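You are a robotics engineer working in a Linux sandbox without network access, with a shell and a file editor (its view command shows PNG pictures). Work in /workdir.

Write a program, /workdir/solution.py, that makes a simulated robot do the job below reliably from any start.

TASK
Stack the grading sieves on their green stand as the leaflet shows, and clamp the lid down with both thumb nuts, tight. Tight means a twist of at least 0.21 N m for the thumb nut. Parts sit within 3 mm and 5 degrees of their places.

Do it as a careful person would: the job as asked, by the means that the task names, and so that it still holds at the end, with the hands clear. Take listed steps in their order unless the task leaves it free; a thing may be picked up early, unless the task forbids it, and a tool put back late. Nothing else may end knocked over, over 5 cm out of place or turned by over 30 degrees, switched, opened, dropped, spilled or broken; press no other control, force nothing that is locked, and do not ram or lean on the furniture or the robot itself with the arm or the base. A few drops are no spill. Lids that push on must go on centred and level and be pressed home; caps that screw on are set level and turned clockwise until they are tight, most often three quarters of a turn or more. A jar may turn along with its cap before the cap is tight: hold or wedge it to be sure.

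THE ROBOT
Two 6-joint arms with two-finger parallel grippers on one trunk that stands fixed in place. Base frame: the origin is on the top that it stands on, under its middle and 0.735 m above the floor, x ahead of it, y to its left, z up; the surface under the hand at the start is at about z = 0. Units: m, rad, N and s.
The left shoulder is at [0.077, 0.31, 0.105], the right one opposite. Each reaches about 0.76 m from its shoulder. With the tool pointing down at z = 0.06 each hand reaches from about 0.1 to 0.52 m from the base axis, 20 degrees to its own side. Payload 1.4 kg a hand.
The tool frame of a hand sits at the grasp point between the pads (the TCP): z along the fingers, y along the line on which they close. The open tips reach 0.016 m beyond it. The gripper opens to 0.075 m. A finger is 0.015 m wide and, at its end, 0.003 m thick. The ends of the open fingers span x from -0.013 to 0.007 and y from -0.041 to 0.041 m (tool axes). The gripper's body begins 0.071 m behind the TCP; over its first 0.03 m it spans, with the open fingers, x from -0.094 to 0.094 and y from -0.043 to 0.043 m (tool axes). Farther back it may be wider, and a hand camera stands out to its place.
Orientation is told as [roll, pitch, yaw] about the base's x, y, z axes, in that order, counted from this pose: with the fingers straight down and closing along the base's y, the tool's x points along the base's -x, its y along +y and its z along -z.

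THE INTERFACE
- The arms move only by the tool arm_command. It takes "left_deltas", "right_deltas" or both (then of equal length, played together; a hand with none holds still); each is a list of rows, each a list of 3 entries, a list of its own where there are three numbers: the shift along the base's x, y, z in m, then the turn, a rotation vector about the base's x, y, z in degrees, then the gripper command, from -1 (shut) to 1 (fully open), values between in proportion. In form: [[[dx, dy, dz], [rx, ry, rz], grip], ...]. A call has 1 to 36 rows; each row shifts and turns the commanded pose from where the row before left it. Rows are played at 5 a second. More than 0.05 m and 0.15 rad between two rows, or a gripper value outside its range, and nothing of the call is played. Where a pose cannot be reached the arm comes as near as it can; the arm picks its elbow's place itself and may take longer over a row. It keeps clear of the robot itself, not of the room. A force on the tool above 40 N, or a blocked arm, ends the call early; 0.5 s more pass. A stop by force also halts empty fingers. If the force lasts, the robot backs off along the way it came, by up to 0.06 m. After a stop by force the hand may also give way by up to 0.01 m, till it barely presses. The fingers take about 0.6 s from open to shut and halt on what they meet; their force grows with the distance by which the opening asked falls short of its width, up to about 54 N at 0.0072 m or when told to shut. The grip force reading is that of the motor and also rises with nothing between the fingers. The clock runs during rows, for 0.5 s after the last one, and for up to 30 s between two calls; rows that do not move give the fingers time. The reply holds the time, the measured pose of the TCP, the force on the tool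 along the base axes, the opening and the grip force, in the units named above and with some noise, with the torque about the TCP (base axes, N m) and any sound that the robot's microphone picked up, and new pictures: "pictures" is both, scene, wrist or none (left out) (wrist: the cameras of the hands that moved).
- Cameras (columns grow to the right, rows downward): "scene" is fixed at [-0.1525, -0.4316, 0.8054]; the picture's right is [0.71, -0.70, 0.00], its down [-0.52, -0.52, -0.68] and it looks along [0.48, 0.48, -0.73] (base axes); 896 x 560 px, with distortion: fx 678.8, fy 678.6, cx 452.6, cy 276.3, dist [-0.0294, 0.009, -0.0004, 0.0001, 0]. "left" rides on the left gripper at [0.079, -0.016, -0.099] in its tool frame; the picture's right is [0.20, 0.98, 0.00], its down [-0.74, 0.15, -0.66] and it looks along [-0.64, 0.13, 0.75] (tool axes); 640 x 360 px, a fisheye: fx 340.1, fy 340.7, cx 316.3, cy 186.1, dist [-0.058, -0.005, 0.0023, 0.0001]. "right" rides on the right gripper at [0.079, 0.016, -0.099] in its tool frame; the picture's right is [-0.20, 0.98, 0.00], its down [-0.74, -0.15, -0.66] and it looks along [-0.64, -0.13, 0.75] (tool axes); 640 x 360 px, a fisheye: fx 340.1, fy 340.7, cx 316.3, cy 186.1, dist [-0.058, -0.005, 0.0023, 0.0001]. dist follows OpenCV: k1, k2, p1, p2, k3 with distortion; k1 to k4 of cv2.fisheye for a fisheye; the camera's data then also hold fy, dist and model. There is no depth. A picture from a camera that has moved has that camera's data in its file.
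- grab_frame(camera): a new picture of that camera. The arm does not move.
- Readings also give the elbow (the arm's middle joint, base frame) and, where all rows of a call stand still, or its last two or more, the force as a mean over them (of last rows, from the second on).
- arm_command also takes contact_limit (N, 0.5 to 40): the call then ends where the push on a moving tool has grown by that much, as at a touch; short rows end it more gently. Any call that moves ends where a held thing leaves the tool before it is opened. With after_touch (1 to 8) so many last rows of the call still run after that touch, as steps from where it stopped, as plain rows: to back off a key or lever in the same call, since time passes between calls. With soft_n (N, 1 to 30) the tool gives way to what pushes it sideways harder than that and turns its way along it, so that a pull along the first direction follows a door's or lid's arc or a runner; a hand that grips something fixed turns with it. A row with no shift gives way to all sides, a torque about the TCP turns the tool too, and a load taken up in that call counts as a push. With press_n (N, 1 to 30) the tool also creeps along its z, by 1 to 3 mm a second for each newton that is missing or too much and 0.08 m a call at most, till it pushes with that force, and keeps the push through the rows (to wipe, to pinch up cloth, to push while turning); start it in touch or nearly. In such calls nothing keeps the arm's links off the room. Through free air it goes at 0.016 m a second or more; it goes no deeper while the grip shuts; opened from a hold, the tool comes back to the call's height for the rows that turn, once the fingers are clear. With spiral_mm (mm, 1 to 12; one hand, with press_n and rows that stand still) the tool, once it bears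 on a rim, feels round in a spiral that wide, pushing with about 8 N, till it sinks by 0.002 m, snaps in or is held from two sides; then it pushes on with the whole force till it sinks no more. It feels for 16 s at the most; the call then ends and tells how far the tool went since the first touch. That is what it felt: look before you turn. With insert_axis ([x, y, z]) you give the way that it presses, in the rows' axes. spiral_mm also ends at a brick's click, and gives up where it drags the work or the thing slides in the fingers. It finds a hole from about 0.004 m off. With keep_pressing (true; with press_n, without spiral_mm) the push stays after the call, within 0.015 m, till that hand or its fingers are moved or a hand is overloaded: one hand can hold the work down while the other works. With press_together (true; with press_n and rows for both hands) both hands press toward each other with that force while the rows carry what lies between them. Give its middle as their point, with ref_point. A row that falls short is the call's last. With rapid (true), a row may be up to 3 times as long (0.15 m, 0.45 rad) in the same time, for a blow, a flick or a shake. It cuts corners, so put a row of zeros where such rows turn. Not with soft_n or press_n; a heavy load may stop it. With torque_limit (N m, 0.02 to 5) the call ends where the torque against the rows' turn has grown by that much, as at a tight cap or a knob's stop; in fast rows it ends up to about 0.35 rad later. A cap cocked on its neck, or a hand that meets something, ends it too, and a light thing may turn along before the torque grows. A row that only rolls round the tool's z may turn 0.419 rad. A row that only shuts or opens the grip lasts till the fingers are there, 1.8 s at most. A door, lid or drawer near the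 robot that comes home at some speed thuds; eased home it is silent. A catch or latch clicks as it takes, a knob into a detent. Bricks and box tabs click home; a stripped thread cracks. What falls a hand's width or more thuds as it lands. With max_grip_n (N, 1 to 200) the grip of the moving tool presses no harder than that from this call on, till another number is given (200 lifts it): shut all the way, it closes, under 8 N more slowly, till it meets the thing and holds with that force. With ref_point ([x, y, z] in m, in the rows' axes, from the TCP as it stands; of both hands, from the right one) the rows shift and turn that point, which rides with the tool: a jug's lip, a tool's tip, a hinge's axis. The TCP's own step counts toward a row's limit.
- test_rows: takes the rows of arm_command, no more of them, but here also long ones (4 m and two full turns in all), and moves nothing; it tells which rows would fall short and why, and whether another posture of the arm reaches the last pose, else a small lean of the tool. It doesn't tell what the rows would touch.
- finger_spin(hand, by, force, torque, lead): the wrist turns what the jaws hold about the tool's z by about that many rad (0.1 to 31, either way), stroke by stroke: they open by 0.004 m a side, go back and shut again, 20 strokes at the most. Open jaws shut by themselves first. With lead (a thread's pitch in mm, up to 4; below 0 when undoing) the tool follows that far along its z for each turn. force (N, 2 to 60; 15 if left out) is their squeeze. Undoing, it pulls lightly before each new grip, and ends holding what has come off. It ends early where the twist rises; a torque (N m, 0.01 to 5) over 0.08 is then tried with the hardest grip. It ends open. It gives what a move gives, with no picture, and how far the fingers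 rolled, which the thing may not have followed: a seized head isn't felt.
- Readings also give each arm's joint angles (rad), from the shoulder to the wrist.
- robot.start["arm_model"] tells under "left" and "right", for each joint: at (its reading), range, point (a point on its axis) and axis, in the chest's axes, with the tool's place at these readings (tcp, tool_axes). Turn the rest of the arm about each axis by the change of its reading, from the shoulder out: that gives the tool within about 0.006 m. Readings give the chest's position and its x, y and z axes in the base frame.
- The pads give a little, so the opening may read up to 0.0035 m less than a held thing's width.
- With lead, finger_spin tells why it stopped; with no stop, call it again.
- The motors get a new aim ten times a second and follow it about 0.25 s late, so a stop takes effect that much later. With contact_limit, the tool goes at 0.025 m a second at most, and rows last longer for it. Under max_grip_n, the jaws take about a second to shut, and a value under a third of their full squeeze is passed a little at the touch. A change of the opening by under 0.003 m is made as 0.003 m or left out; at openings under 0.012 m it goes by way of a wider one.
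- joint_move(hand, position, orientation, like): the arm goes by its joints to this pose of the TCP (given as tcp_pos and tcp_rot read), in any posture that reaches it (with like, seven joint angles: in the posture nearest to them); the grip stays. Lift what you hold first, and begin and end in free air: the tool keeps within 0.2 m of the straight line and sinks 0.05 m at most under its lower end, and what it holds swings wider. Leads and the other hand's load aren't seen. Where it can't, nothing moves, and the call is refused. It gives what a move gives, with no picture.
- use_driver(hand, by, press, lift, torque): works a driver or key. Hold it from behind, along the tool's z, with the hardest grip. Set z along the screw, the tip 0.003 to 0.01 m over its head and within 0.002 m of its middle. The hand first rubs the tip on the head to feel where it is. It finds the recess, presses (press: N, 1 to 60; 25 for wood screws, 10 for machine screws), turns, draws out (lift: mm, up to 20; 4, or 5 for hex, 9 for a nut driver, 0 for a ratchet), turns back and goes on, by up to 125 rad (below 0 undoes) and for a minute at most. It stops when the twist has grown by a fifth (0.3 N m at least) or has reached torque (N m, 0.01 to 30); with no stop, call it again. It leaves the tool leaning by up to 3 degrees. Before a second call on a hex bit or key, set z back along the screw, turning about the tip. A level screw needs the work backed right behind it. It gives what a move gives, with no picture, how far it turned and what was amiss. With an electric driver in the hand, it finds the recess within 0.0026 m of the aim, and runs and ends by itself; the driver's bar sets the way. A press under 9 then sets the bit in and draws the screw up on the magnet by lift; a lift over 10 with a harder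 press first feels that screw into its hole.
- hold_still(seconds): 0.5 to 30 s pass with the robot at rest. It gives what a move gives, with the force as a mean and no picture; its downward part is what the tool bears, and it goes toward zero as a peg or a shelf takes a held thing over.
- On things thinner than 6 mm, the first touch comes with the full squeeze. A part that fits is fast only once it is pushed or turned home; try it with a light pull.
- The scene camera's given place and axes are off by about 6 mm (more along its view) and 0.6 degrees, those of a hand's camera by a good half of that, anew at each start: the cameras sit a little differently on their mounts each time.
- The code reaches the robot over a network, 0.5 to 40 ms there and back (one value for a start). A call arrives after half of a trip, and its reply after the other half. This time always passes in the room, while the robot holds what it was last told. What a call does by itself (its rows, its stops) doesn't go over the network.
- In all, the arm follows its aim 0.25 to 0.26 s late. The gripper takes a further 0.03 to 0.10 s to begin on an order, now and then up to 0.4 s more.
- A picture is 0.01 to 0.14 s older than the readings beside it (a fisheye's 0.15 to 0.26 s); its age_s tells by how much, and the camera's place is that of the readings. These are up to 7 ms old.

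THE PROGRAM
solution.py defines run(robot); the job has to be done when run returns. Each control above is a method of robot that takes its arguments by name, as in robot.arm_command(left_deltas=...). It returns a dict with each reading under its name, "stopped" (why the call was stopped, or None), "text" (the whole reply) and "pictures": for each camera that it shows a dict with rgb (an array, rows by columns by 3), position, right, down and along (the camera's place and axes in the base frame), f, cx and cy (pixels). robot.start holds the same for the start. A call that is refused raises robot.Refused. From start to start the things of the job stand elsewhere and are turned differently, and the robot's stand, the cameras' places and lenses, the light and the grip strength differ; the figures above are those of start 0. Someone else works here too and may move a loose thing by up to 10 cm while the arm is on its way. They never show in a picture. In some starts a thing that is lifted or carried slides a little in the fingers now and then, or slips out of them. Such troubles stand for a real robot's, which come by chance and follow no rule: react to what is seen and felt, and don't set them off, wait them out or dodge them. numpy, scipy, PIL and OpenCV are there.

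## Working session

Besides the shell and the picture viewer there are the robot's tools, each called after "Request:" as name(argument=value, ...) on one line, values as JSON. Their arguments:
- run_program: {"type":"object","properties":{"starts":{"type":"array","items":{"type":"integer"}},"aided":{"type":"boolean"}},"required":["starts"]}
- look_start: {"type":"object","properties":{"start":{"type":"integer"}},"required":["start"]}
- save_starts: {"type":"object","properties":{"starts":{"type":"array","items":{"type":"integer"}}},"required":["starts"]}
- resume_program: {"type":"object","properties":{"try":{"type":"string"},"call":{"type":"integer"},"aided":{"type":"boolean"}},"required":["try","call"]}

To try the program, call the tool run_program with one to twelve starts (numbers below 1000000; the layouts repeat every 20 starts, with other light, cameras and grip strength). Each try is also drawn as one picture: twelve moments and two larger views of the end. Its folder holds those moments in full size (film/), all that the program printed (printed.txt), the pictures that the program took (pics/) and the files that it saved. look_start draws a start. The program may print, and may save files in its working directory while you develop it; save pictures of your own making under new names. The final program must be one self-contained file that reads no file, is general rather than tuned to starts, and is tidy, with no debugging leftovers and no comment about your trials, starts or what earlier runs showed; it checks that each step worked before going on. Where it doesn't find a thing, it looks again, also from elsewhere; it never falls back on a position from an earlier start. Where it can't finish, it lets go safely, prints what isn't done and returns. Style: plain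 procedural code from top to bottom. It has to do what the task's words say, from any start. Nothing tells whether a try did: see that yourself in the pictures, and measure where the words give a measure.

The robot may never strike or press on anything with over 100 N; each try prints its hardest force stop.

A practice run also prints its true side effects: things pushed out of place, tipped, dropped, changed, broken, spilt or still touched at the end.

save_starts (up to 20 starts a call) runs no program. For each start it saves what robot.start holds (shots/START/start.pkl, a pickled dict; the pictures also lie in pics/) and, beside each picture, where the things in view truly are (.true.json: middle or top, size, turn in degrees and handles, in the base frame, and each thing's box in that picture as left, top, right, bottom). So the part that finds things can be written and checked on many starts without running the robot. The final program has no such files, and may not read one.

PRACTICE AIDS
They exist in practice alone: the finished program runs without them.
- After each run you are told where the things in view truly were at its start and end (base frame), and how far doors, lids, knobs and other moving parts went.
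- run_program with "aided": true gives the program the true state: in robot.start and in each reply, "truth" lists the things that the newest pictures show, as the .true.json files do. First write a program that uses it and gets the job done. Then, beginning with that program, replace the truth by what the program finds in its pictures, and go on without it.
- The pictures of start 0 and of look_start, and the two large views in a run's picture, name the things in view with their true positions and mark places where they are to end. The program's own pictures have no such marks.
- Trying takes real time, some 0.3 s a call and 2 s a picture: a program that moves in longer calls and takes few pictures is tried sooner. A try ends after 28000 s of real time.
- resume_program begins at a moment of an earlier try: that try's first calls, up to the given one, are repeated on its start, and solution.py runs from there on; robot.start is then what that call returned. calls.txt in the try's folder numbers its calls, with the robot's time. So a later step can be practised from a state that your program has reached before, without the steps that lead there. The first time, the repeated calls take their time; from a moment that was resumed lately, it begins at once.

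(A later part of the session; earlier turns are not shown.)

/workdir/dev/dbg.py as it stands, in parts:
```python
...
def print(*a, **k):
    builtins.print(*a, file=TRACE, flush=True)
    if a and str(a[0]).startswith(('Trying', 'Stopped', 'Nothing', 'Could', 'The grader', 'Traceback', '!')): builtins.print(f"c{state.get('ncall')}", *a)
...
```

Request:
run_program(starts=[57,52,38,31,34,35,36,39,40,23,53,47], aided=true)

```text
start 57: the program ran to its end; ended at 706 s after 469 calls; force stops 0; side effects: none; picture: runs/024_start57/film.png
truly, at the start (base frame, m): catch pan middle [0.231, -0.124, 0.03], turned -90.0 degrees; fine sieve middle [0.358, 0.394, 0.03], turned -84.0 degrees; medium sieve middle [0.296, -0.264, 0.03], turned -90.0 degrees; coarse sieve middle [0.264, 0.227, 0.03], turned -122.0 degrees; clamp lid middle [0.391, -0.159, 0.03], turned -78.0 degrees; thumb nut middle [0.461, 0.245, 0.01], turned 48.0 degrees; thumb nut middle [0.441, 0.152, 0.018], turned 93.0 degrees; sieve stand middle [0.341, 0.046, 0.101], turned -90.0 degrees; sieve leaflet middle [0.572, -0.084, 0.133], turned -91.0 degrees; sieve work board middle [0.301, 0.046, 0.005], turned -90.0 degrees
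truly, at the end (base frame, m): catch pan middle [0.34, 0.046, 0.048], turned -52.0 degrees; fine sieve middle [0.34, 0.046, 0.082], turned -146.0 degrees; medium sieve middle [0.34, 0.046, 0.116], turned 23.0 degrees; coarse sieve middle [0.341, 0.046, 0.15], turned -174.0 degrees; clamp lid middle [0.341, 0.045, 0.183], turned -90.0 degrees; thumb nut middle [0.341, 0.116, 0.189], turned 29.0 degrees; thumb nut middle [0.341, -0.024, 0.189], turned 83.0 degrees
c390 The grader is stacked and both nuts are tight.
c390 ! calls 390 looks 78 real 1395 s

start 52: the program ran to its end; ended at 663 s after 443 calls; force stops 0; side effects: none; picture: runs/024_start52/film.png
truly, at the start (base frame, m): catch pan middle [0.231, 0.026, 0.03], turned -90.0 degrees; fine sieve middle [0.404, 0.519, 0.03], turned 138.0 degrees; medium sieve middle [0.269, -0.202, 0.03], turned -63.0 degrees; coarse sieve middle [0.229, 0.466, 0.03], turned 75.0 degrees; clamp lid middle [0.391, -0.009, 0.03], turned -78.0 degrees; thumb nut middle [0.358, 0.394, 0.018], turned 2.0 degrees; thumb nut middle [0.461, 0.355, 0.01], turned 28.0 degrees; sieve work board middle [0.301, 0.196, 0.005], turned -90.0 degrees; sieve stand middle [0.341, 0.196, 0.101], turned -90.0 degrees; sieve leaflet middle [0.573, 0.075, 0.133], turned -91.0 degrees
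truly, at the end (base frame, m): catch pan middle [0.341, 0.195, 0.048], turned -64.0 degrees; fine sieve middle [0.341, 0.195, 0.082], turned -15.0 degrees; medium sieve middle [0.342, 0.195, 0.116], turned -34.0 degrees; coarse sieve middle [0.341, 0.195, 0.15], turned -30.0 degrees; clamp lid middle [0.341, 0.195, 0.183], turned -90.0 degrees; thumb nut middle [0.34, 0.126, 0.189], turned -100.0 degrees; thumb nut middle [0.341, 0.266, 0.189], turned 51.0 degrees; sieve work board middle [0.301, 0.196, 0.005], turned -90.0 degrees; sieve stand middle [0.341, 0.196, 0.101], turned -90.0 degrees
c366 The grader is stacked and both nuts are tight.
c366 ! calls 366 looks 76 real 1399 s

start 38: the program ran to its end; ended at 738 s after 501 calls; force stops 0; side effects: none; picture: runs/024_start38/film.png
truly, at the start (base frame, m): catch pan middle [0.231, -0.124, 0.03], turned -90.0 degrees; fine sieve middle [0.256, 0.404, 0.03], turned -165.0 degrees; medium sieve middle [0.219, -0.269, 0.03], turned -165.0 degrees; coarse sieve middle [0.231, 0.216, 0.03], turned -90.0 degrees; clamp lid middle [0.391, -0.159, 0.03], turned -78.0 degrees; thumb nut middle [0.406, 0.378, 0.018], turned 24.0 degrees; thumb nut middle [0.461, 0.218, 0.01], turned 117.0 degrees; sieve stand middle [0.341, 0.046, 0.101], turned -90.0 degrees; sieve leaflet middle [0.566, -0.074, 0.133], turned -90.0 degrees; sieve work board middle [0.301, 0.046, 0.005], turned -90.0 degrees
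truly, at the end (base frame, m): catch pan middle [0.342, 0.046, 0.048], turned -39.0 degrees; fine sieve middle [0.342, 0.046, 0.082], turned 11.0 degrees; medium sieve middle [0.342, 0.045, 0.116], turned -62.0 degrees; coarse sieve middle [0.342, 0.046, 0.15], turned -152.0 degrees; clamp lid middle [0.341, 0.045, 0.183], turned -90.0 degrees; thumb nut middle [0.341, -0.024, 0.189], turned -86.0 degrees; thumb nut middle [0.341, 0.116, 0.189], turned 103.0 degrees
c419 The grader is stacked and both nuts are tight.
c419 ! calls 419 looks 80 real 1501 s

start 31: the program ran to its end; ended at 723 s after 494 calls; force stops 0; side effects: none; picture: runs/024_start31/film.png
truly, at the start (base frame, m): catch pan middle [0.244, -0.027, 0.03], turned 85.0 degrees; fine sieve middle [0.443, 0.373, 0.03], turned -96.0 degrees; medium sieve middle [0.263, -0.223, 0.03], turned -174.0 degrees; coarse sieve middle [0.231, 0.316, 0.03], turned -90.0 degrees; clamp lid middle [0.391, -0.059, 0.03], turned -78.0 degrees; thumb nut middle [0.313, 0.306, 0.018], turned -169.0 degrees; thumb nut middle [0.386, 0.28, 0.018], turned -5.0 degrees; sieve stand middle [0.341, 0.146, 0.101], turned -90.0 degrees; sieve work board middle [0.301, 0.146, 0.005], turned -90.0 degrees; sieve leaflet middle [0.573, 0.044, 0.133], turned -90.0 degrees
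truly, at the end (base frame, m): catch pan middle [0.342, 0.146, 0.048], turned 108.0 degrees; fine sieve middle [0.343, 0.147, 0.082], turned -147.0 degrees; medium sieve middle [0.342, 0.148, 0.116], turned 139.0 degrees; coarse sieve middle [0.342, 0.147, 0.15], turned -165.0 degrees; clamp lid middle [0.341, 0.147, 0.183], turned -90.0 degrees; thumb nut middle [0.341, 0.076, 0.189], turned 106.0 degrees; thumb nut middle [0.341, 0.216, 0.189], turned 42.0 degrees; sieve work board middle [0.301, 0.146, 0.005], turned -90.0 degrees; sieve stand middle [0.341, 0.146, 0.101], turned -90.0 degrees
c130 Trying again: the left arm did not get there (stopped in row 5 (left hand): the held thing left the tool; the commanded pose is now the measured one).
c413 The grader is stacked and both nuts are tight.
c413 ! calls 413 looks 78 real 1505 s

start 34: the program ran to its end; ended at 699 s after 472 calls; force stops 0; side effects: none; picture: runs/024_start34/film.png
truly, at the start (base frame, m): catch pan middle [0.281, -0.074, 0.03], turned -90.0 degrees; fine sieve middle [0.366, 0.436, 0.03], turned -30.0 degrees; medium sieve middle [0.266, -0.246, 0.03], turned -107.0 degrees; coarse sieve middle [0.281, 0.266, 0.03], turned -90.0 degrees; clamp lid middle [0.441, -0.109, 0.03], turned -78.0 degrees; thumb nut middle [0.366, 0.333, 0.018], turned 51.0 degrees; thumb nut middle [0.497, 0.266, 0.018], turned 80.0 degrees; sieve stand middle [0.391, 0.096, 0.101], turned -90.0 degrees; sieve work board middle [0.351, 0.096, 0.005], turned -90.0 degrees; sieve leaflet middle [0.616, -0.024, 0.133], turned -90.0 degrees
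truly, at the end (base frame, m): catch pan middle [0.392, 0.096, 0.048], turned -72.0 degrees; fine sieve middle [0.393, 0.096, 0.082], turned -99.0 degrees; medium sieve middle [0.393, 0.096, 0.116], turned -25.0 degrees; coarse sieve middle [0.392, 0.096, 0.15], turned -150.0 degrees; clamp lid middle [0.391, 0.096, 0.183], turned -91.0 degrees; thumb nut middle [0.391, 0.166, 0.189], turned 5.0 degrees; thumb nut middle [0.391, 0.026, 0.189], turned 54.0 degrees
c389 The grader is stacked and both nuts are tight.
c389 ! calls 389 looks 81 real 1422 s

start 35: the program ran to its end; ended at 678 s after 456 calls; force stops 0; side effects: none; picture: runs/024_start35/film.png
truly, at the start (base frame, m): catch pan middle [0.231, -0.024, 0.03], turned -90.0 degrees; fine sieve middle [0.396, 0.502, 0.03], turned 169.0 degrees; medium sieve middle [0.236, -0.2, 0.03], turned 171.0 degrees; coarse sieve middle [0.233, 0.332, 0.03], turned 120.0 degrees; clamp lid middle [0.391, -0.059, 0.03], turned -78.0 degrees; thumb nut middle [0.247, 0.438, 0.018], turned 172.0 degrees; thumb nut middle [0.376, 0.301, 0.018], turned -90.0 degrees; sieve leaflet middle [0.574, 0.021, 0.133], turned -91.0 degrees; sieve work board middle [0.301, 0.146, 0.005], turned -90.0 degrees; sieve stand middle [0.341, 0.146, 0.101], turned -90.0 degrees
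truly, at the end (base frame, m): catch pan middle [0.342, 0.146, 0.048], turned -61.0 degrees; fine sieve middle [0.341, 0.146, 0.082], turned 98.0 degrees; medium sieve middle [0.341, 0.146, 0.116], turned -141.0 degrees; coarse sieve middle [0.341, 0.146, 0.15], turned 38.0 degrees; clamp lid middle [0.341, 0.145, 0.183], turned -89.0 degrees; thumb nut middle [0.341, 0.216, 0.189], turned 134.0 degrees; thumb nut middle [0.341, 0.076, 0.189], turned -146.0 degrees; sieve work board middle [0.301, 0.146, 0.005], turned -90.0 degrees; sieve stand middle [0.341, 0.146, 0.101], turned -90.0 degrees
c380 The grader is stacked and both nuts are tight.
c380 ! calls 380 looks 76 real 1398 s

start 36: the program ran to its end; ended at 730 s after 508 calls; force stops 0; side effects: none; picture: runs/024_start36/film.png
truly, at the start (base frame, m): catch pan middle [0.281, -0.024, 0.03], turned -90.0 degrees; fine sieve middle [0.424, 0.472, 0.03], turned 78.0 degrees; medium sieve middle [0.346, -0.164, 0.03], turned -90.0 degrees; coarse sieve middle [0.281, 0.316, 0.03], turned -90.0 degrees; clamp lid middle [0.441, -0.059, 0.03], turned -78.0 degrees; thumb nut middle [0.292, 0.471, 0.018], turned -86.0 degrees; thumb nut middle [0.57, 0.314, 0.009], turned 75.0 degrees; sieve work board middle [0.351, 0.146, 0.005], turned -90.0 degrees; sieve stand middle [0.391, 0.146, 0.101], turned -90.0 degrees; sieve leaflet middle [0.624, 0.026, 0.133], turned -90.0 degrees
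truly, at the end (base frame, m): catch pan middle [0.392, 0.146, 0.048], turned -71.0 degrees; fine sieve middle [0.392, 0.146, 0.082], turned -65.0 degrees; medium sieve middle [0.391, 0.146, 0.116], turned -63.0 degrees; coarse sieve middle [0.391, 0.147, 0.15], turned -151.0 degrees; clamp lid middle [0.391, 0.147, 0.183], turned -89.0 degrees; thumb nut middle [0.391, 0.216, 0.189], turned -128.0 degrees; thumb nut middle [0.391, 0.076, 0.189], turned -1.0 degrees; sieve work board middle [0.351, 0.146, 0.005], turned -90.0 degrees; sieve stand middle [0.391, 0.146, 0.101], turned -90.0 degrees
c424 The grader is stacked and both nuts are tight.
c424 ! calls 424 looks 82 real 1422 s

start 39: the program ran to its end; ended at 721 s after 490 calls; force stops 0; side effects: none; picture: runs/024_start39/film.png
truly, at the start (base frame, m): catch pan middle [0.281, -0.074, 0.03], turned -90.0 degrees; fine sieve middle [0.295, 0.422, 0.03], turned -92.0 degrees; medium sieve middle [0.272, -0.252, 0.03], turned 20.0 degrees; coarse sieve middle [0.326, 0.287, 0.03], turned -128.0 degrees; clamp lid middle [0.441, -0.109, 0.03], turned -78.0 degrees; thumb nut middle [0.476, 0.38, 0.018], turned 126.0 degrees; thumb nut middle [0.458, 0.238, 0.018], turned -76.0 degrees; sieve leaflet middle [0.623, -0.015, 0.133], turned -92.0 degrees; sieve work board middle [0.351, 0.096, 0.005], turned -90.0 degrees; sieve stand middle [0.391, 0.096, 0.101], turned -90.0 degrees
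truly, at the end (base frame, m): catch pan middle [0.392, 0.096, 0.048], turned -9.0 degrees; fine sieve middle [0.392, 0.096, 0.082], turned -154.0 degrees; medium sieve middle [0.392, 0.095, 0.116], turned 122.0 degrees; coarse sieve middle [0.391, 0.095, 0.15], turned -130.0 degrees; clamp lid middle [0.391, 0.096, 0.183], turned -91.0 degrees; thumb nut middle [0.391, 0.166, 0.189], turned 68.0 degrees; thumb nut middle [0.391, 0.026, 0.189], turned -160.0 degrees
c255 Trying again: the second nut is not where it was.
c408 The grader is stacked and both nuts are tight.
c408 ! calls 408 looks 81 real 1510 s

start 40: the program ran to its end; ended at 948 s after 727 calls; force stops 0; side effects: none; picture: runs/024_start40/film.png
truly, at the start (base frame, m): catch pan middle [0.281, -0.074, 0.03], turned -90.0 degrees; fine sieve middle [0.303, 0.426, 0.03], turned 32.0 degrees; medium sieve middle [0.337, -0.286, 0.03], turned 20.0 degrees; coarse sieve middle [0.281, 0.266, 0.03], turned -90.0 degrees; clamp lid middle [0.441, -0.109, 0.03], turned -78.0 degrees; thumb nut middle [0.488, 0.386, 0.018], turned 18.0 degrees; thumb nut middle [0.389, 0.248, 0.018], turned -149.0 degrees; sieve work board middle [0.351, 0.096, 0.005], turned -90.0 degrees; sieve stand middle [0.391, 0.096, 0.101], turned -90.0 degrees; sieve leaflet middle [0.626, 0.029, 0.133], turned -89.0 degrees
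truly, at the end (base frame, m): catch pan middle [0.391, 0.095, 0.048], turned -105.0 degrees; fine sieve middle [0.392, 0.094, 0.082], turned -40.0 degrees; medium sieve middle [0.392, 0.095, 0.116], turned 34.0 degrees; coarse sieve middle [0.392, 0.096, 0.15], turned -162.0 degrees; clamp lid middle [0.391, 0.097, 0.183], turned -89.0 degrees; thumb nut middle [0.391, 0.026, 0.189], turned -125.0 degrees; thumb nut middle [0.391, 0.166, 0.189], turned -162.0 degrees
c165 Trying again: the pan does not go into its place.
c616 The grader is stacked and both nuts are tight.
c616 ! calls 616 looks 110 real 1632 s

start 23: the program ran to its end; ended at 684 s after 459 calls; force stops 0; side effects: none; picture: runs/024_start23/film.png
truly, at the start (base frame, m): catch pan middle [0.231, 0.026, 0.03], turned -90.0 degrees; fine sieve middle [0.381, 0.522, 0.03], turned 115.0 degrees; medium sieve middle [0.241, -0.105, 0.03], turned 95.0 degrees; coarse sieve middle [0.231, 0.366, 0.03], turned -90.0 degrees; clamp lid middle [0.36, -0.058, 0.03], turned 89.0 degrees; thumb nut middle [0.239, 0.485, 0.018], turned -177.0 degrees; thumb nut middle [0.425, 0.365, 0.018], turned 148.0 degrees; sieve work board middle [0.301, 0.196, 0.005], turned -90.0 degrees; sieve stand middle [0.341, 0.196, 0.101], turned -90.0 degrees
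truly, at the end (base frame, m): catch pan middle [0.342, 0.196, 0.048], turned -105.0 degrees; fine sieve middle [0.342, 0.196, 0.082], turned -27.0 degrees; medium sieve middle [0.342, 0.196, 0.116], turned 133.0 degrees; coarse sieve middle [0.341, 0.196, 0.15], turned -130.0 degrees; clamp lid middle [0.341, 0.196, 0.183], turned 90.0 degrees; thumb nut middle [0.341, 0.126, 0.189], turned 64.0 degrees; thumb nut middle [0.341, 0.266, 0.189], turned 143.0 degrees; sieve work board middle [0.301, 0.196, 0.005], turned -90.0 degrees; sieve stand middle [0.341, 0.196, 0.101], turned -90.0 degrees
c383 The grader is stacked and both nuts are tight.
c383 ! calls 383 looks 76 real 1441 s

start 53: the program ran to its end; ended at 804 s after 559 calls; force stops 0; side effects: none; picture: runs/024_start53/film.png
truly, at the start (base frame, m): catch pan middle [0.281, 0.026, 0.03], turned -90.0 degrees; fine sieve middle [0.41, 0.505, 0.03], turned 101.0 degrees; medium sieve middle [0.289, -0.17, 0.03], turned -122.0 degrees; coarse sieve middle [0.347, 0.354, 0.03], turned -88.0 degrees; clamp lid middle [0.441, -0.009, 0.03], turned -78.0 degrees; thumb nut middle [0.294, 0.124, 0.018], turned -121.0 degrees; thumb nut middle [0.518, 0.359, 0.015], turned -91.0 degrees; sieve work board middle [0.351, 0.196, 0.005], turned -90.0 degrees; sieve stand middle [0.391, 0.196, 0.101], turned -90.0 degrees; sieve leaflet middle [0.62, -0.002, 0.133], turned -89.0 degrees
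truly, at the end (base frame, m): catch pan middle [0.392, 0.196, 0.048], turned -81.0 degrees; fine sieve middle [0.391, 0.196, 0.082], turned 28.0 degrees; medium sieve middle [0.392, 0.197, 0.116], turned -74.0 degrees; coarse sieve middle [0.391, 0.197, 0.15], turned -79.0 degrees; clamp lid middle [0.391, 0.196, 0.183], turned -91.0 degrees; thumb nut middle [0.391, 0.266, 0.189], turned -156.0 degrees; thumb nut middle [0.39, 0.126, 0.189], turned 37.0 degrees; sieve work board middle [0.351, 0.196, 0.005], turned -90.0 degrees; sieve stand middle [0.391, 0.196, 0.101], turned -90.0 degrees
c464 The grader is stacked and both nuts are tight.
c464 ! calls 464 looks 93 real 1512 s

start 47: the program ran to its end; ended at 779 s after 544 calls; force stops 0; side effects: none; picture: runs/024_start47/film.png
truly, at the start (base frame, m): catch pan middle [0.305, -0.083, 0.03], turned 88.0 degrees; fine sieve middle [0.382, 0.432, 0.03], turned 178.0 degrees; medium sieve middle [0.262, -0.253, 0.03], turned 156.0 degrees; coarse sieve middle [0.317, 0.292, 0.03], turned -65.0 degrees; clamp lid middle [0.441, -0.109, 0.03], turned -78.0 degrees; thumb nut middle [0.294, 0.121, 0.018], turned -29.0 degrees; thumb nut middle [0.509, 0.239, 0.013], turned 118.0 degrees; sieve stand middle [0.391, 0.096, 0.101], turned -90.0 degrees; sieve work board middle [0.351, 0.096, 0.005], turned -90.0 degrees; sieve leaflet middle [0.621, -0.008, 0.133], turned -89.0 degrees
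truly, at the end (base frame, m): catch pan middle [0.392, 0.096, 0.048], turned 108.0 degrees; fine sieve middle [0.393, 0.096, 0.082], turned 118.0 degrees; medium sieve middle [0.392, 0.096, 0.116], turned -115.0 degrees; coarse sieve middle [0.391, 0.096, 0.15], turned -116.0 degrees; clamp lid middle [0.391, 0.097, 0.183], turned -90.0 degrees; thumb nut middle [0.391, 0.026, 0.189], turned -65.0 degrees; thumb nut middle [0.391, 0.166, 0.189], turned 37.0 degrees
c170 Trying again: the left arm did not get there (stopped in row 6 (left hand): the held thing left the tool; the commanded pose is now the measured one).
c451 The grader is stacked and both nuts are tight.
c451 ! calls 451 looks 91 real 1537 s
```

```bash
cd /workdir/runs && cat > ../dev/stats.py <<'E'
import glob,re,sys
for d in sorted(glob.glob(f'/workdir/runs/{sys.argv[1]}_*')):
    L=open(d+'/trace.txt').read().split('\n'); cur=None; out={}; tw=[]
    for i,l in enumerate(L):
        m=re.match(r'>> (stack|start_nut|put_down) c\d+ t[\d.]+ (.*)',l)
        if m: cur=m.group(2) if m.group(1)!='put_down' else None; last=m.group(2) if cur else last
        if l.startswith('>> insert'): cur=last
        if 'h/miss/sag' in l and cur:
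            m=re.search(r'\| [a-z ]+ \[ *([-\d.]+) +([-\d.]+) +([-\d.]+) *\] tilt ([\d.]+)',L[i+1])
            seat={'pan':27,'fine':61,'medium':95,'coarse':129,'lid':163}.get(cur,187)
            z=float(m.group(3))-seat if m else 99
            out.setdefault(cur,[]).append(f'{z:.1f}'+(f'/{m.group(4)}' if m and float(m.group(4))>1.5 else ''))
        m=re.match(r'   tighten (\w)\w+ nut \[(.*)\]',l)
        if m: v=sorted(map(float,m.group(2).split())); tw.append(f'{m.group(1)}{len(v)-2}:{v[-2]:.2f},{v[-1]:.2f}'.replace('0.','.'))
    print(d.split('start')[1],' | '.join(k[:3]+' '+' '.join(v[:12]) for k,v in out.items()),'\n     ',*tw)
E
python3 ../dev/stats.py 024; grep -n -A40 ">> stack.*pan" 024_start40/trace.txt | head -42 | cut -c1-240
```

```text
23 pan -0.2 | fin 0.4 | med 1.7 | coa 0.4 | lid 1.8 | fir 0.3 | sec 0.7 
      f10:.12,.13 f6:.40,.47 s11:.19,.22 s7:.40,.63 f2:.37,.55
31 pan 0.7 | fin 0.6 | med 0.1 | coa 1.5 | lid 2.0 | fir 0.1 | sec 0.4 
      f10:.07,.10 f10:.35,.43 s11:.23,.24 s9:.38,.66 f4:.53,.59
34 pan 0.7 | fin 0.8 | med 1.5 | coa 0.9 | lid 0.5 | fir 0.2 | sec 0.9 
      f9:.34,.39 s10:.16,.17 s6:.34,.44 f2:.45,.49
35 pan 0.6 | fin 1.0 | med 0.4 | coa 1.2 | lid 1.1 | fir 0.6 | sec 0.8 
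      f11:.36,.42 s13:.25,.25 s9:.68,.73 f2:.48,.60
36 pan 0.8 | fin 1.0 | med 0.0 | coa 1.2 | lid 0.4 | fir 0.7 | sec 6.6 0.8 
      f9:.04,.09 f6:.38,.51 s11:.26,.26 s7:.36,.46 f2:.64,.69
38 pan 4.5 | fin 0.5 | med 1.5 | coa 1.5 | lid 2.0 | fir 5.2 -0.4 | sec 0.2 
      f6:.39,.39 s10:.10,.18 s7:.36,.36 f3:.57,.59
39 pan 0.2 | fin 0.7 | med 0.4 | coa 0.9 | lid 1.3 | fir 0.1 | sec 7.1/1.6 0.6 
      f9:.15,.27 f3:.42,.52 s12:.22,.23 s10:.46,.67 f2:.34,.47
40 pan 6.9 6.8 6.6 7.1 7.1 7.0 6.8 6.9 7.4 0.8 | fin 0.6 | med 0.7 | coa 0.5 | lid 1.5 | fir 6.1/1.6 5.8 0.0 | sec 7.0 1.0 
      f9:.07,.08 f8:.36,.42 s11:.20,.22 s5:.42,.47 f2:.53,.57
47 pan 0.4 | fin 0.9 | med 2.0 | coa 0.9 | lid 1.0 | fir 6.8 6.4 0.5 | sec 0.9 
      f9:.06,.08 f7:.37,.42 s6:.34,.34 f3:.44,.45
52 pan 0.7 | fin 0.7 | med 1.4 | coa 1.7 | lid 2.2 | fir 0.1 | sec 0.8 
      f14:.39,.45 s10:.18,.19 s8:.35,.70 f2:.35,.44
53 pan 0.3 | fin 0.7 | med 1.0 | coa 1.5 | lid 2.3 | fir 6.3 6.7 6.6/1.6 0.3 | sec 0.8 
      f4:.39,.48 s13:.21,.30 s4:.34,.36 f2:.52,.61
57 pan 0.6 | fin 0.6 | med 1.7 | coa 0.5 | lid 2.0 | fir 0.4 | sec 0.5 
      f7:.40,.43 s10:.17,.20 s7:.37,.48 f5:.43,.62
31:>> stack c11 t37.7 pan
32->> find c11 t37.7 pan
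33-   plan pan {rating: 1.02, hand: left, grip: [-45.3  18.8  36.8]<yaw -110 tilt 150>, axes: <yaw -80 tilt 150>}
34->> pick c11 t37.7 pan
35-   look3 c13 l ok d [ 1.8 -1.4 -5.8] [-0.4  1.  -0. ] sd [0.7 1.9 0.7] board:53/0.98 pan:106/0.85 | pan [268.4 -77.4   9. ] tilt 0.6
36-   look4 c16 l ok d [ 0.2  0.3 -0.2] [-0.1 -0.  -0. ] sd [0.5 0.6 0.6] board:54/0.91 plate:2/1.00 pan:115/0.88 | pan [268.1 -77.2   9. ] tilt 0.4
37-   look5 c22 l ok d [-0.4 -0.1 -0.4] [ 0.   0.1 -0. ] sd [0.6 0.9 0.7] board:30/0.97 pan:88/0.86 | pan [263.6 -73.9  61.4] tilt 2.0
38-   look6 c25 l ok d [ 0.1 -1.6 -1.6] [ 0.2 -0.  -0.2] sd [0.3 0.3 0.5] board:71/0.82 plate:63/0.60 seat:25/0.92 rods:45/0.96 pan:88/0.82 | pan [268.8  94.1  54.5] tilt 1.3
39-   look7 c27 l ok d [-1.3 -1.1  3.8] [-0.3 -0.3  0.1] sd [0.2 0.1 0.2] board:57/0.96 plate:49/0.65 seat:20/1.00 rods:38/1.00 pan:88/0.83 | pan [371.8  94.1  59.9] tilt 0.8
40->> insert c27 t62.6 left
41-   look8 c31 l ok d [-0.5  0.5  0.1] [ 0.  0. -0.] sd [0.2 0.1 0.2] board:59/0.97 plate:49/0.80 seat:20/1.00 rods:32/1.00 pan:88/0.84 | pan [378.3  92.1  45.8] tilt 0.2
42-   offset [0. 0.] 0.00
43-     lower c43 p [330.7  86.9  67.5] lag [-4.3  2.2  2.3] [0.7 1.1 0.2] F [-0.9, 0.7, 3.0] T [0.06, -0.17, 0.14] open 0.0034 53.8
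44-        h/miss/sag 19.0/1.3/1.6 15.7/1.4/1.9 11.2/1.0/3.3 10.3/0.7/2.8 9.2/0.7/3.4 9.1/0.6/3.5 6.0/2.2/6.3 6.8/0.7/5.6 7.8/0.3/4.7 7.3/0.5/2.2 6.7/0.7/-0.2 5.8/0.4/-2.3
45-   look9 c44 l ok d [0.5 0.1 0.4] [-0.  -0.1  0. ] sd [0.2 0.1 0.2] board:59/0.95 plate:55/0.69 seat:20/0.90 rods:28/0.96 pan:88/0.81 | pan [380.2  91.8  33.9] tilt 0.7
46-   look10 c47 l ok d [ 0.3  0.  -0.5] [-0.   0.   0.1] sd [0.2 0.1 0.2] board:57/0.96 plate:49/0.78 seat:20/1.00 rods:32/1.00 pan:88/0.84 | pan [378.2  92.7  45.7] tilt 0.8
47-   offset [2.2 0. ] 2.00
48-     lower c55 p [331.2  84.5  67.1] lag [-4.6  1.8  3.5] [0.3 1.  0.3] F [0.1, 0.4, 4.4] T [-0.02, -0.23, 0.11] open 0.0034 55.0
49-        h/miss/sag 18.1/1.8/4.4 17.6/2.6/2.3 13.7/0.5/3.1 10.3/0.1/3.6 8.8/0.5/2.1 7.1/0.8/0.9 6.5/0.8/-1.4 5.6/0.7/-3.5
50-   look11 c56 l ok d [0.5 1.3 0.4] [-0.   0.   0.1] sd [0.2 0.1 0.2] board:59/0.97 plate:54/0.72 seat:20/0.90 rods:28/1.00 pan:88/0.88 | pan [381.   90.6  33.8] tilt 1.2
51-   look12 c60 l ok d [-0.7 -1.4 -0.1] [ 0.1  0.  -0.1] sd [0.2 0.1 0.2] board:57/0.98 plate:49/0.84 seat:20/1.00 rods:33/1.00 pan:88/0.86 | pan [377.8  90.   46.9] tilt 1.1
52-   offset [1.1 0. ] 2.10
53-     lower c71 p [331.4  85.4  67.1] lag [-4.   1.3  1.6] [0.5 0.5 0.2] F [-2.4, 1.5, 2.4] T [0.05, -0.19, 0.03] open 0.0034 53.9
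54-        h/miss/sag 19.6/1.2/4.0 16.7/0.4/4.0 13.3/0.5/4.6 12.2/1.7/2.9 8.2/1.1/4.8 8.1/1.0/4.9 8.2/0.9/4.8 7.8/0.5/5.1 7.6/1.4/2.5 7.1/1.3/-0.0 5.9/1.0/-1.6
55-   look13 c72 l ok d [0.4 1.  0.3] [-0. -0.  0.] sd [0.2 0.1 0.2] board:59/0.97 plate:54/0.74 seat:20/0.95 rods:28/1.00 pan:88/0.83 | pan [380.9  90.9  33.6] tilt 1.2
56-   look14 c75 l ok d [ 0.3 -0.2 -0.3] [-0. -0.  0.] sd [0.2 0.1 0.2] board:59/0.97 plate:49/0.82 seat:20/0.95 rods:32/1.00 pan:88/0.90 | pan [377.2  92.2  45.3] tilt 0.9
57-   offset [3.3 0. ] 2.10
58-     lower c84 p [331.5  84.8  67.8] lag [-5.7  2.7  6. ] [0.5 1.4 0.3] F [-2.6, 1.8, 6.4] T [0.01, -0.28, 0.16] open 0.0034 53.7
59-        h/miss/sag 18.6/0.7/3.6 16.2/0.3/3.1 13.5/0.6/2.8 11.5/0.5/1.9 10.0/0.3/1.7 7.8/0.7/1.0 7.3/0.8/-1.5 6.1/1.2/-3.4 5.8/1.1/-6.0
60-   look15 c85 l ok d [-0.3 -0.1  0.5] [ 0. -0.  0.] sd [0.2 0.1 0.2] board:59/0.97 plate:52/0.77 seat:20/0.90 rods:28/1.00 pan:88/0.86 | pan [380.1  89.6  34.1] tilt 0.6
61-   look16 c89 l ok d [-0.4 -0.7 -0.6] [-0.  0. -0.] sd [0.2 0.1 0.2] board:57/0.96 plate:48/0.92 seat:20/1.00 rods:32/0.94 pan:88/0.85 | pan [378.2  90.3  45.9] tilt 1.0
62-   offset [2.2 1.1] 2.10
63-     lower c99 p [332.1  85.9  68. ] lag [-4.8  1.6  3.3] [0.1 0.6 0.2] F [-1.9, 1.2, 2.1] T [0.1, -0.14, 0.09] open 0.0034 54.2
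64-        h/miss/sag 18.1/1.5/5.0 17.2/0.3/3.3 15.1/0.5/2.5 12.7/0.4/2.0 9.4/0.8/2.5 9.3/1.0/2.6 9.4/0.1/2.5 7.5/0.3/1.5 7.1/0.2/-1.1 6.4/0.2/-3.3
65-   look17 c100 l ok d [0.7 0.6 0.3] [-0.  0.  0.] sd [0.2 0.1 0.2] board:58/0.97 plate:53/0.74 seat:20/1.00 rods:28/1.00 pan:88/0.84 | pan [381.7  91.2  34.1] tilt 0.8
66-   look18 c104 l ok d [ 0.   0.2 -0.3] [0. 0. 0.] sd [0.2 0.1 0.2] board:57/0.95 plate:48/0.85 seat:20/1.00 rods:34/1.00 pan:88/0.82 | pan [378.8  91.8  48.2] tilt 0.5
67-   offset [ 2.2 -1.1] 2.00
68-     lower c113 p [330.4  84.9  67.8] lag [-4.4  2.4  4.8] [0.5 0.9 0.2] F [-1.0, 1.9, 2.6] T [-0.03, -0.13, 0.05] open 0.0034 54.1
69-        h/miss/sag 21.3/1.6/3.7 19.0/1.2/3.2 16.2/0.3/3.1 14.1/0.6/2.2 10.6/0.4/2.6 8.1/0.9/2.1 7.3/0.4/0.0 6.8/0.6/-2.5 6.2/0.5/-4.8
70-   look19 c114 l ok d [0.  0.5 0.2] [-0.  -0.   0.1] sd [0.2 0.1 0.2] board:59/0.97 plate:53/0.79 seat:20/0.90 rods:29/0.97 pan:88/0.85 | pan [379.5  90.5  34. ] tilt 0.8
71-   look20 c118 l ok d [-0.4 -0.6 -0.1] [-0.1  0.1 -0.1] sd [0.2 0.1 0.2] board:58/0.97 plate:49/0.92 seat:20/1.00 rods:33/1.00 pan:88/0.89 | pan [377.4  90.9  45.7] tilt 0.7
--
```

```bash
cd /workdir/runs && for s in 36 38 39 40 47 53; do echo -n "$s: "; awk '/>> start_nut/{n=1; printf " || "} n&&/^   offset/{$1=""; printf "%s;",$0} n&&/h\/miss/{printf " %s ->",$NF}' 024_start$s/trace.txt; echo; done;  grep -A16 ">> stack.*pan" 024_start38/trace.txt | tail -8 | cut -c1-240
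```

```text
36:  ||  [0. 0.] 0.00; 0.8/0.3/-3.5 -> ||  [0. 0.] 0.00; 6.2/0.3/-3.5 -> [-1.1 0. ] -0.20; 1.0/0.7/-3.9 ->
38:  ||  [0. 0.] 0.00; 5.0/0.2/-1.1 -> [2.2 0. ] 2.50; -0.9/0.8/-0.2 -> ||  [0. 0.] 0.00; 0.3/0.1/-4.1 ->
39:  ||  [0. 0.] 0.00; -0.9/1.1/-2.2 -> ||  ||  [0. 0.] 0.00; 6.9/1.0/-4.7 -> [-1.1 0. ] -1.30; 0.8/0.4/-4.6 ->
40:  ||  [0. 0.] 0.00; 6.0/1.9/-2.5 -> [1.1 0. ] 0.90; 5.7/0.4/-1.4 -> [2.2 0. ] 1.10; -0.1/0.2/-1.1 -> ||  [0. 0.] 0.00; 6.5/0.7/-2.4 -> [-1.1 0. ] -1.10; 0.6/0.5/-3.9 ->
47:  ||  [0. 0.] 0.00; 6.4/0.4/-0.8 -> [-1.1 0. ] -0.70; 6.8/0.3/-5.1 -> [1.1 0. ] -0.20; 0.1/0.4/-1.7 -> ||  -1.5/1.2/-5.1 -> [0. 0.] 0.00; 0.2/0.3/-3.1 ->
53:  ||  -0.3/1.2/-7.7 -> [0. 0.] 0.00; 6.9/0.8/-4.2 -> [1.1 0. ] 0.50; 6.8/0.8/-5.0 -> [-1.1 0. ] 0.10; 6.5/0.6/-5.1 -> [0. 1.1] -0.10; -0.1/0.5/-4.5 -> ||  [0. 0.] 0.00; 0.4/0.8/-3.2 ->
>> insert c22 t44.5 right
   look6 c26 r ok d [ 0.4 -0.4 -0.1] [-0.  0. -0.] sd [0.2 0.1 0.2] board:50/0.80 plate:49/0.94 seat:20/0.95 rods:31/0.90 pan:83/0.84 | pan [339.7  44.7  44.1] tilt 0.2
   offset [0. 0.] 0.00
     lower c35 p [292.3  50.3  66.1] lag [-4.  -3.1  1.4] [-0.7  0.7 -0.1] F [-1.1, -0.8, 0.5] T [-0.04, -0.05, 0.01] open 0.0031 56.9
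        h/miss/sag 17.4/1.3/4.7 13.0/0.7/6.0 10.3/1.1/5.7 10.5/0.6/5.1 10.5/0.5/4.4 10.2/1.0/1.8 6.9/0.4/2.0 4.5/0.4/1.4 4.3/0.5/-1.4
   look7 c36 r ok d [ 0.2 -0.1  0.3] [ 0.1 -0.   0. ] sd [0.1 0.1 0.2] board:44/0.84 plate:54/0.72 seat:20/0.95 rods:26/0.92 pan:83/0.90 | pan [340.6  45.5  31.5] tilt 0.4
   look8 c40 r ok d [ 0.8 -0.1 -0.2] [ 0.  0. -0.] sd [0.2 0.1 0.2] board:66/0.85 plate:41/0.88 seat:12/0.83 rods:40/0.97 pan:102/0.92 | pan [339.3  45.4  27.2] tilt 0.6
>> stack c40 t63.0 fine
```

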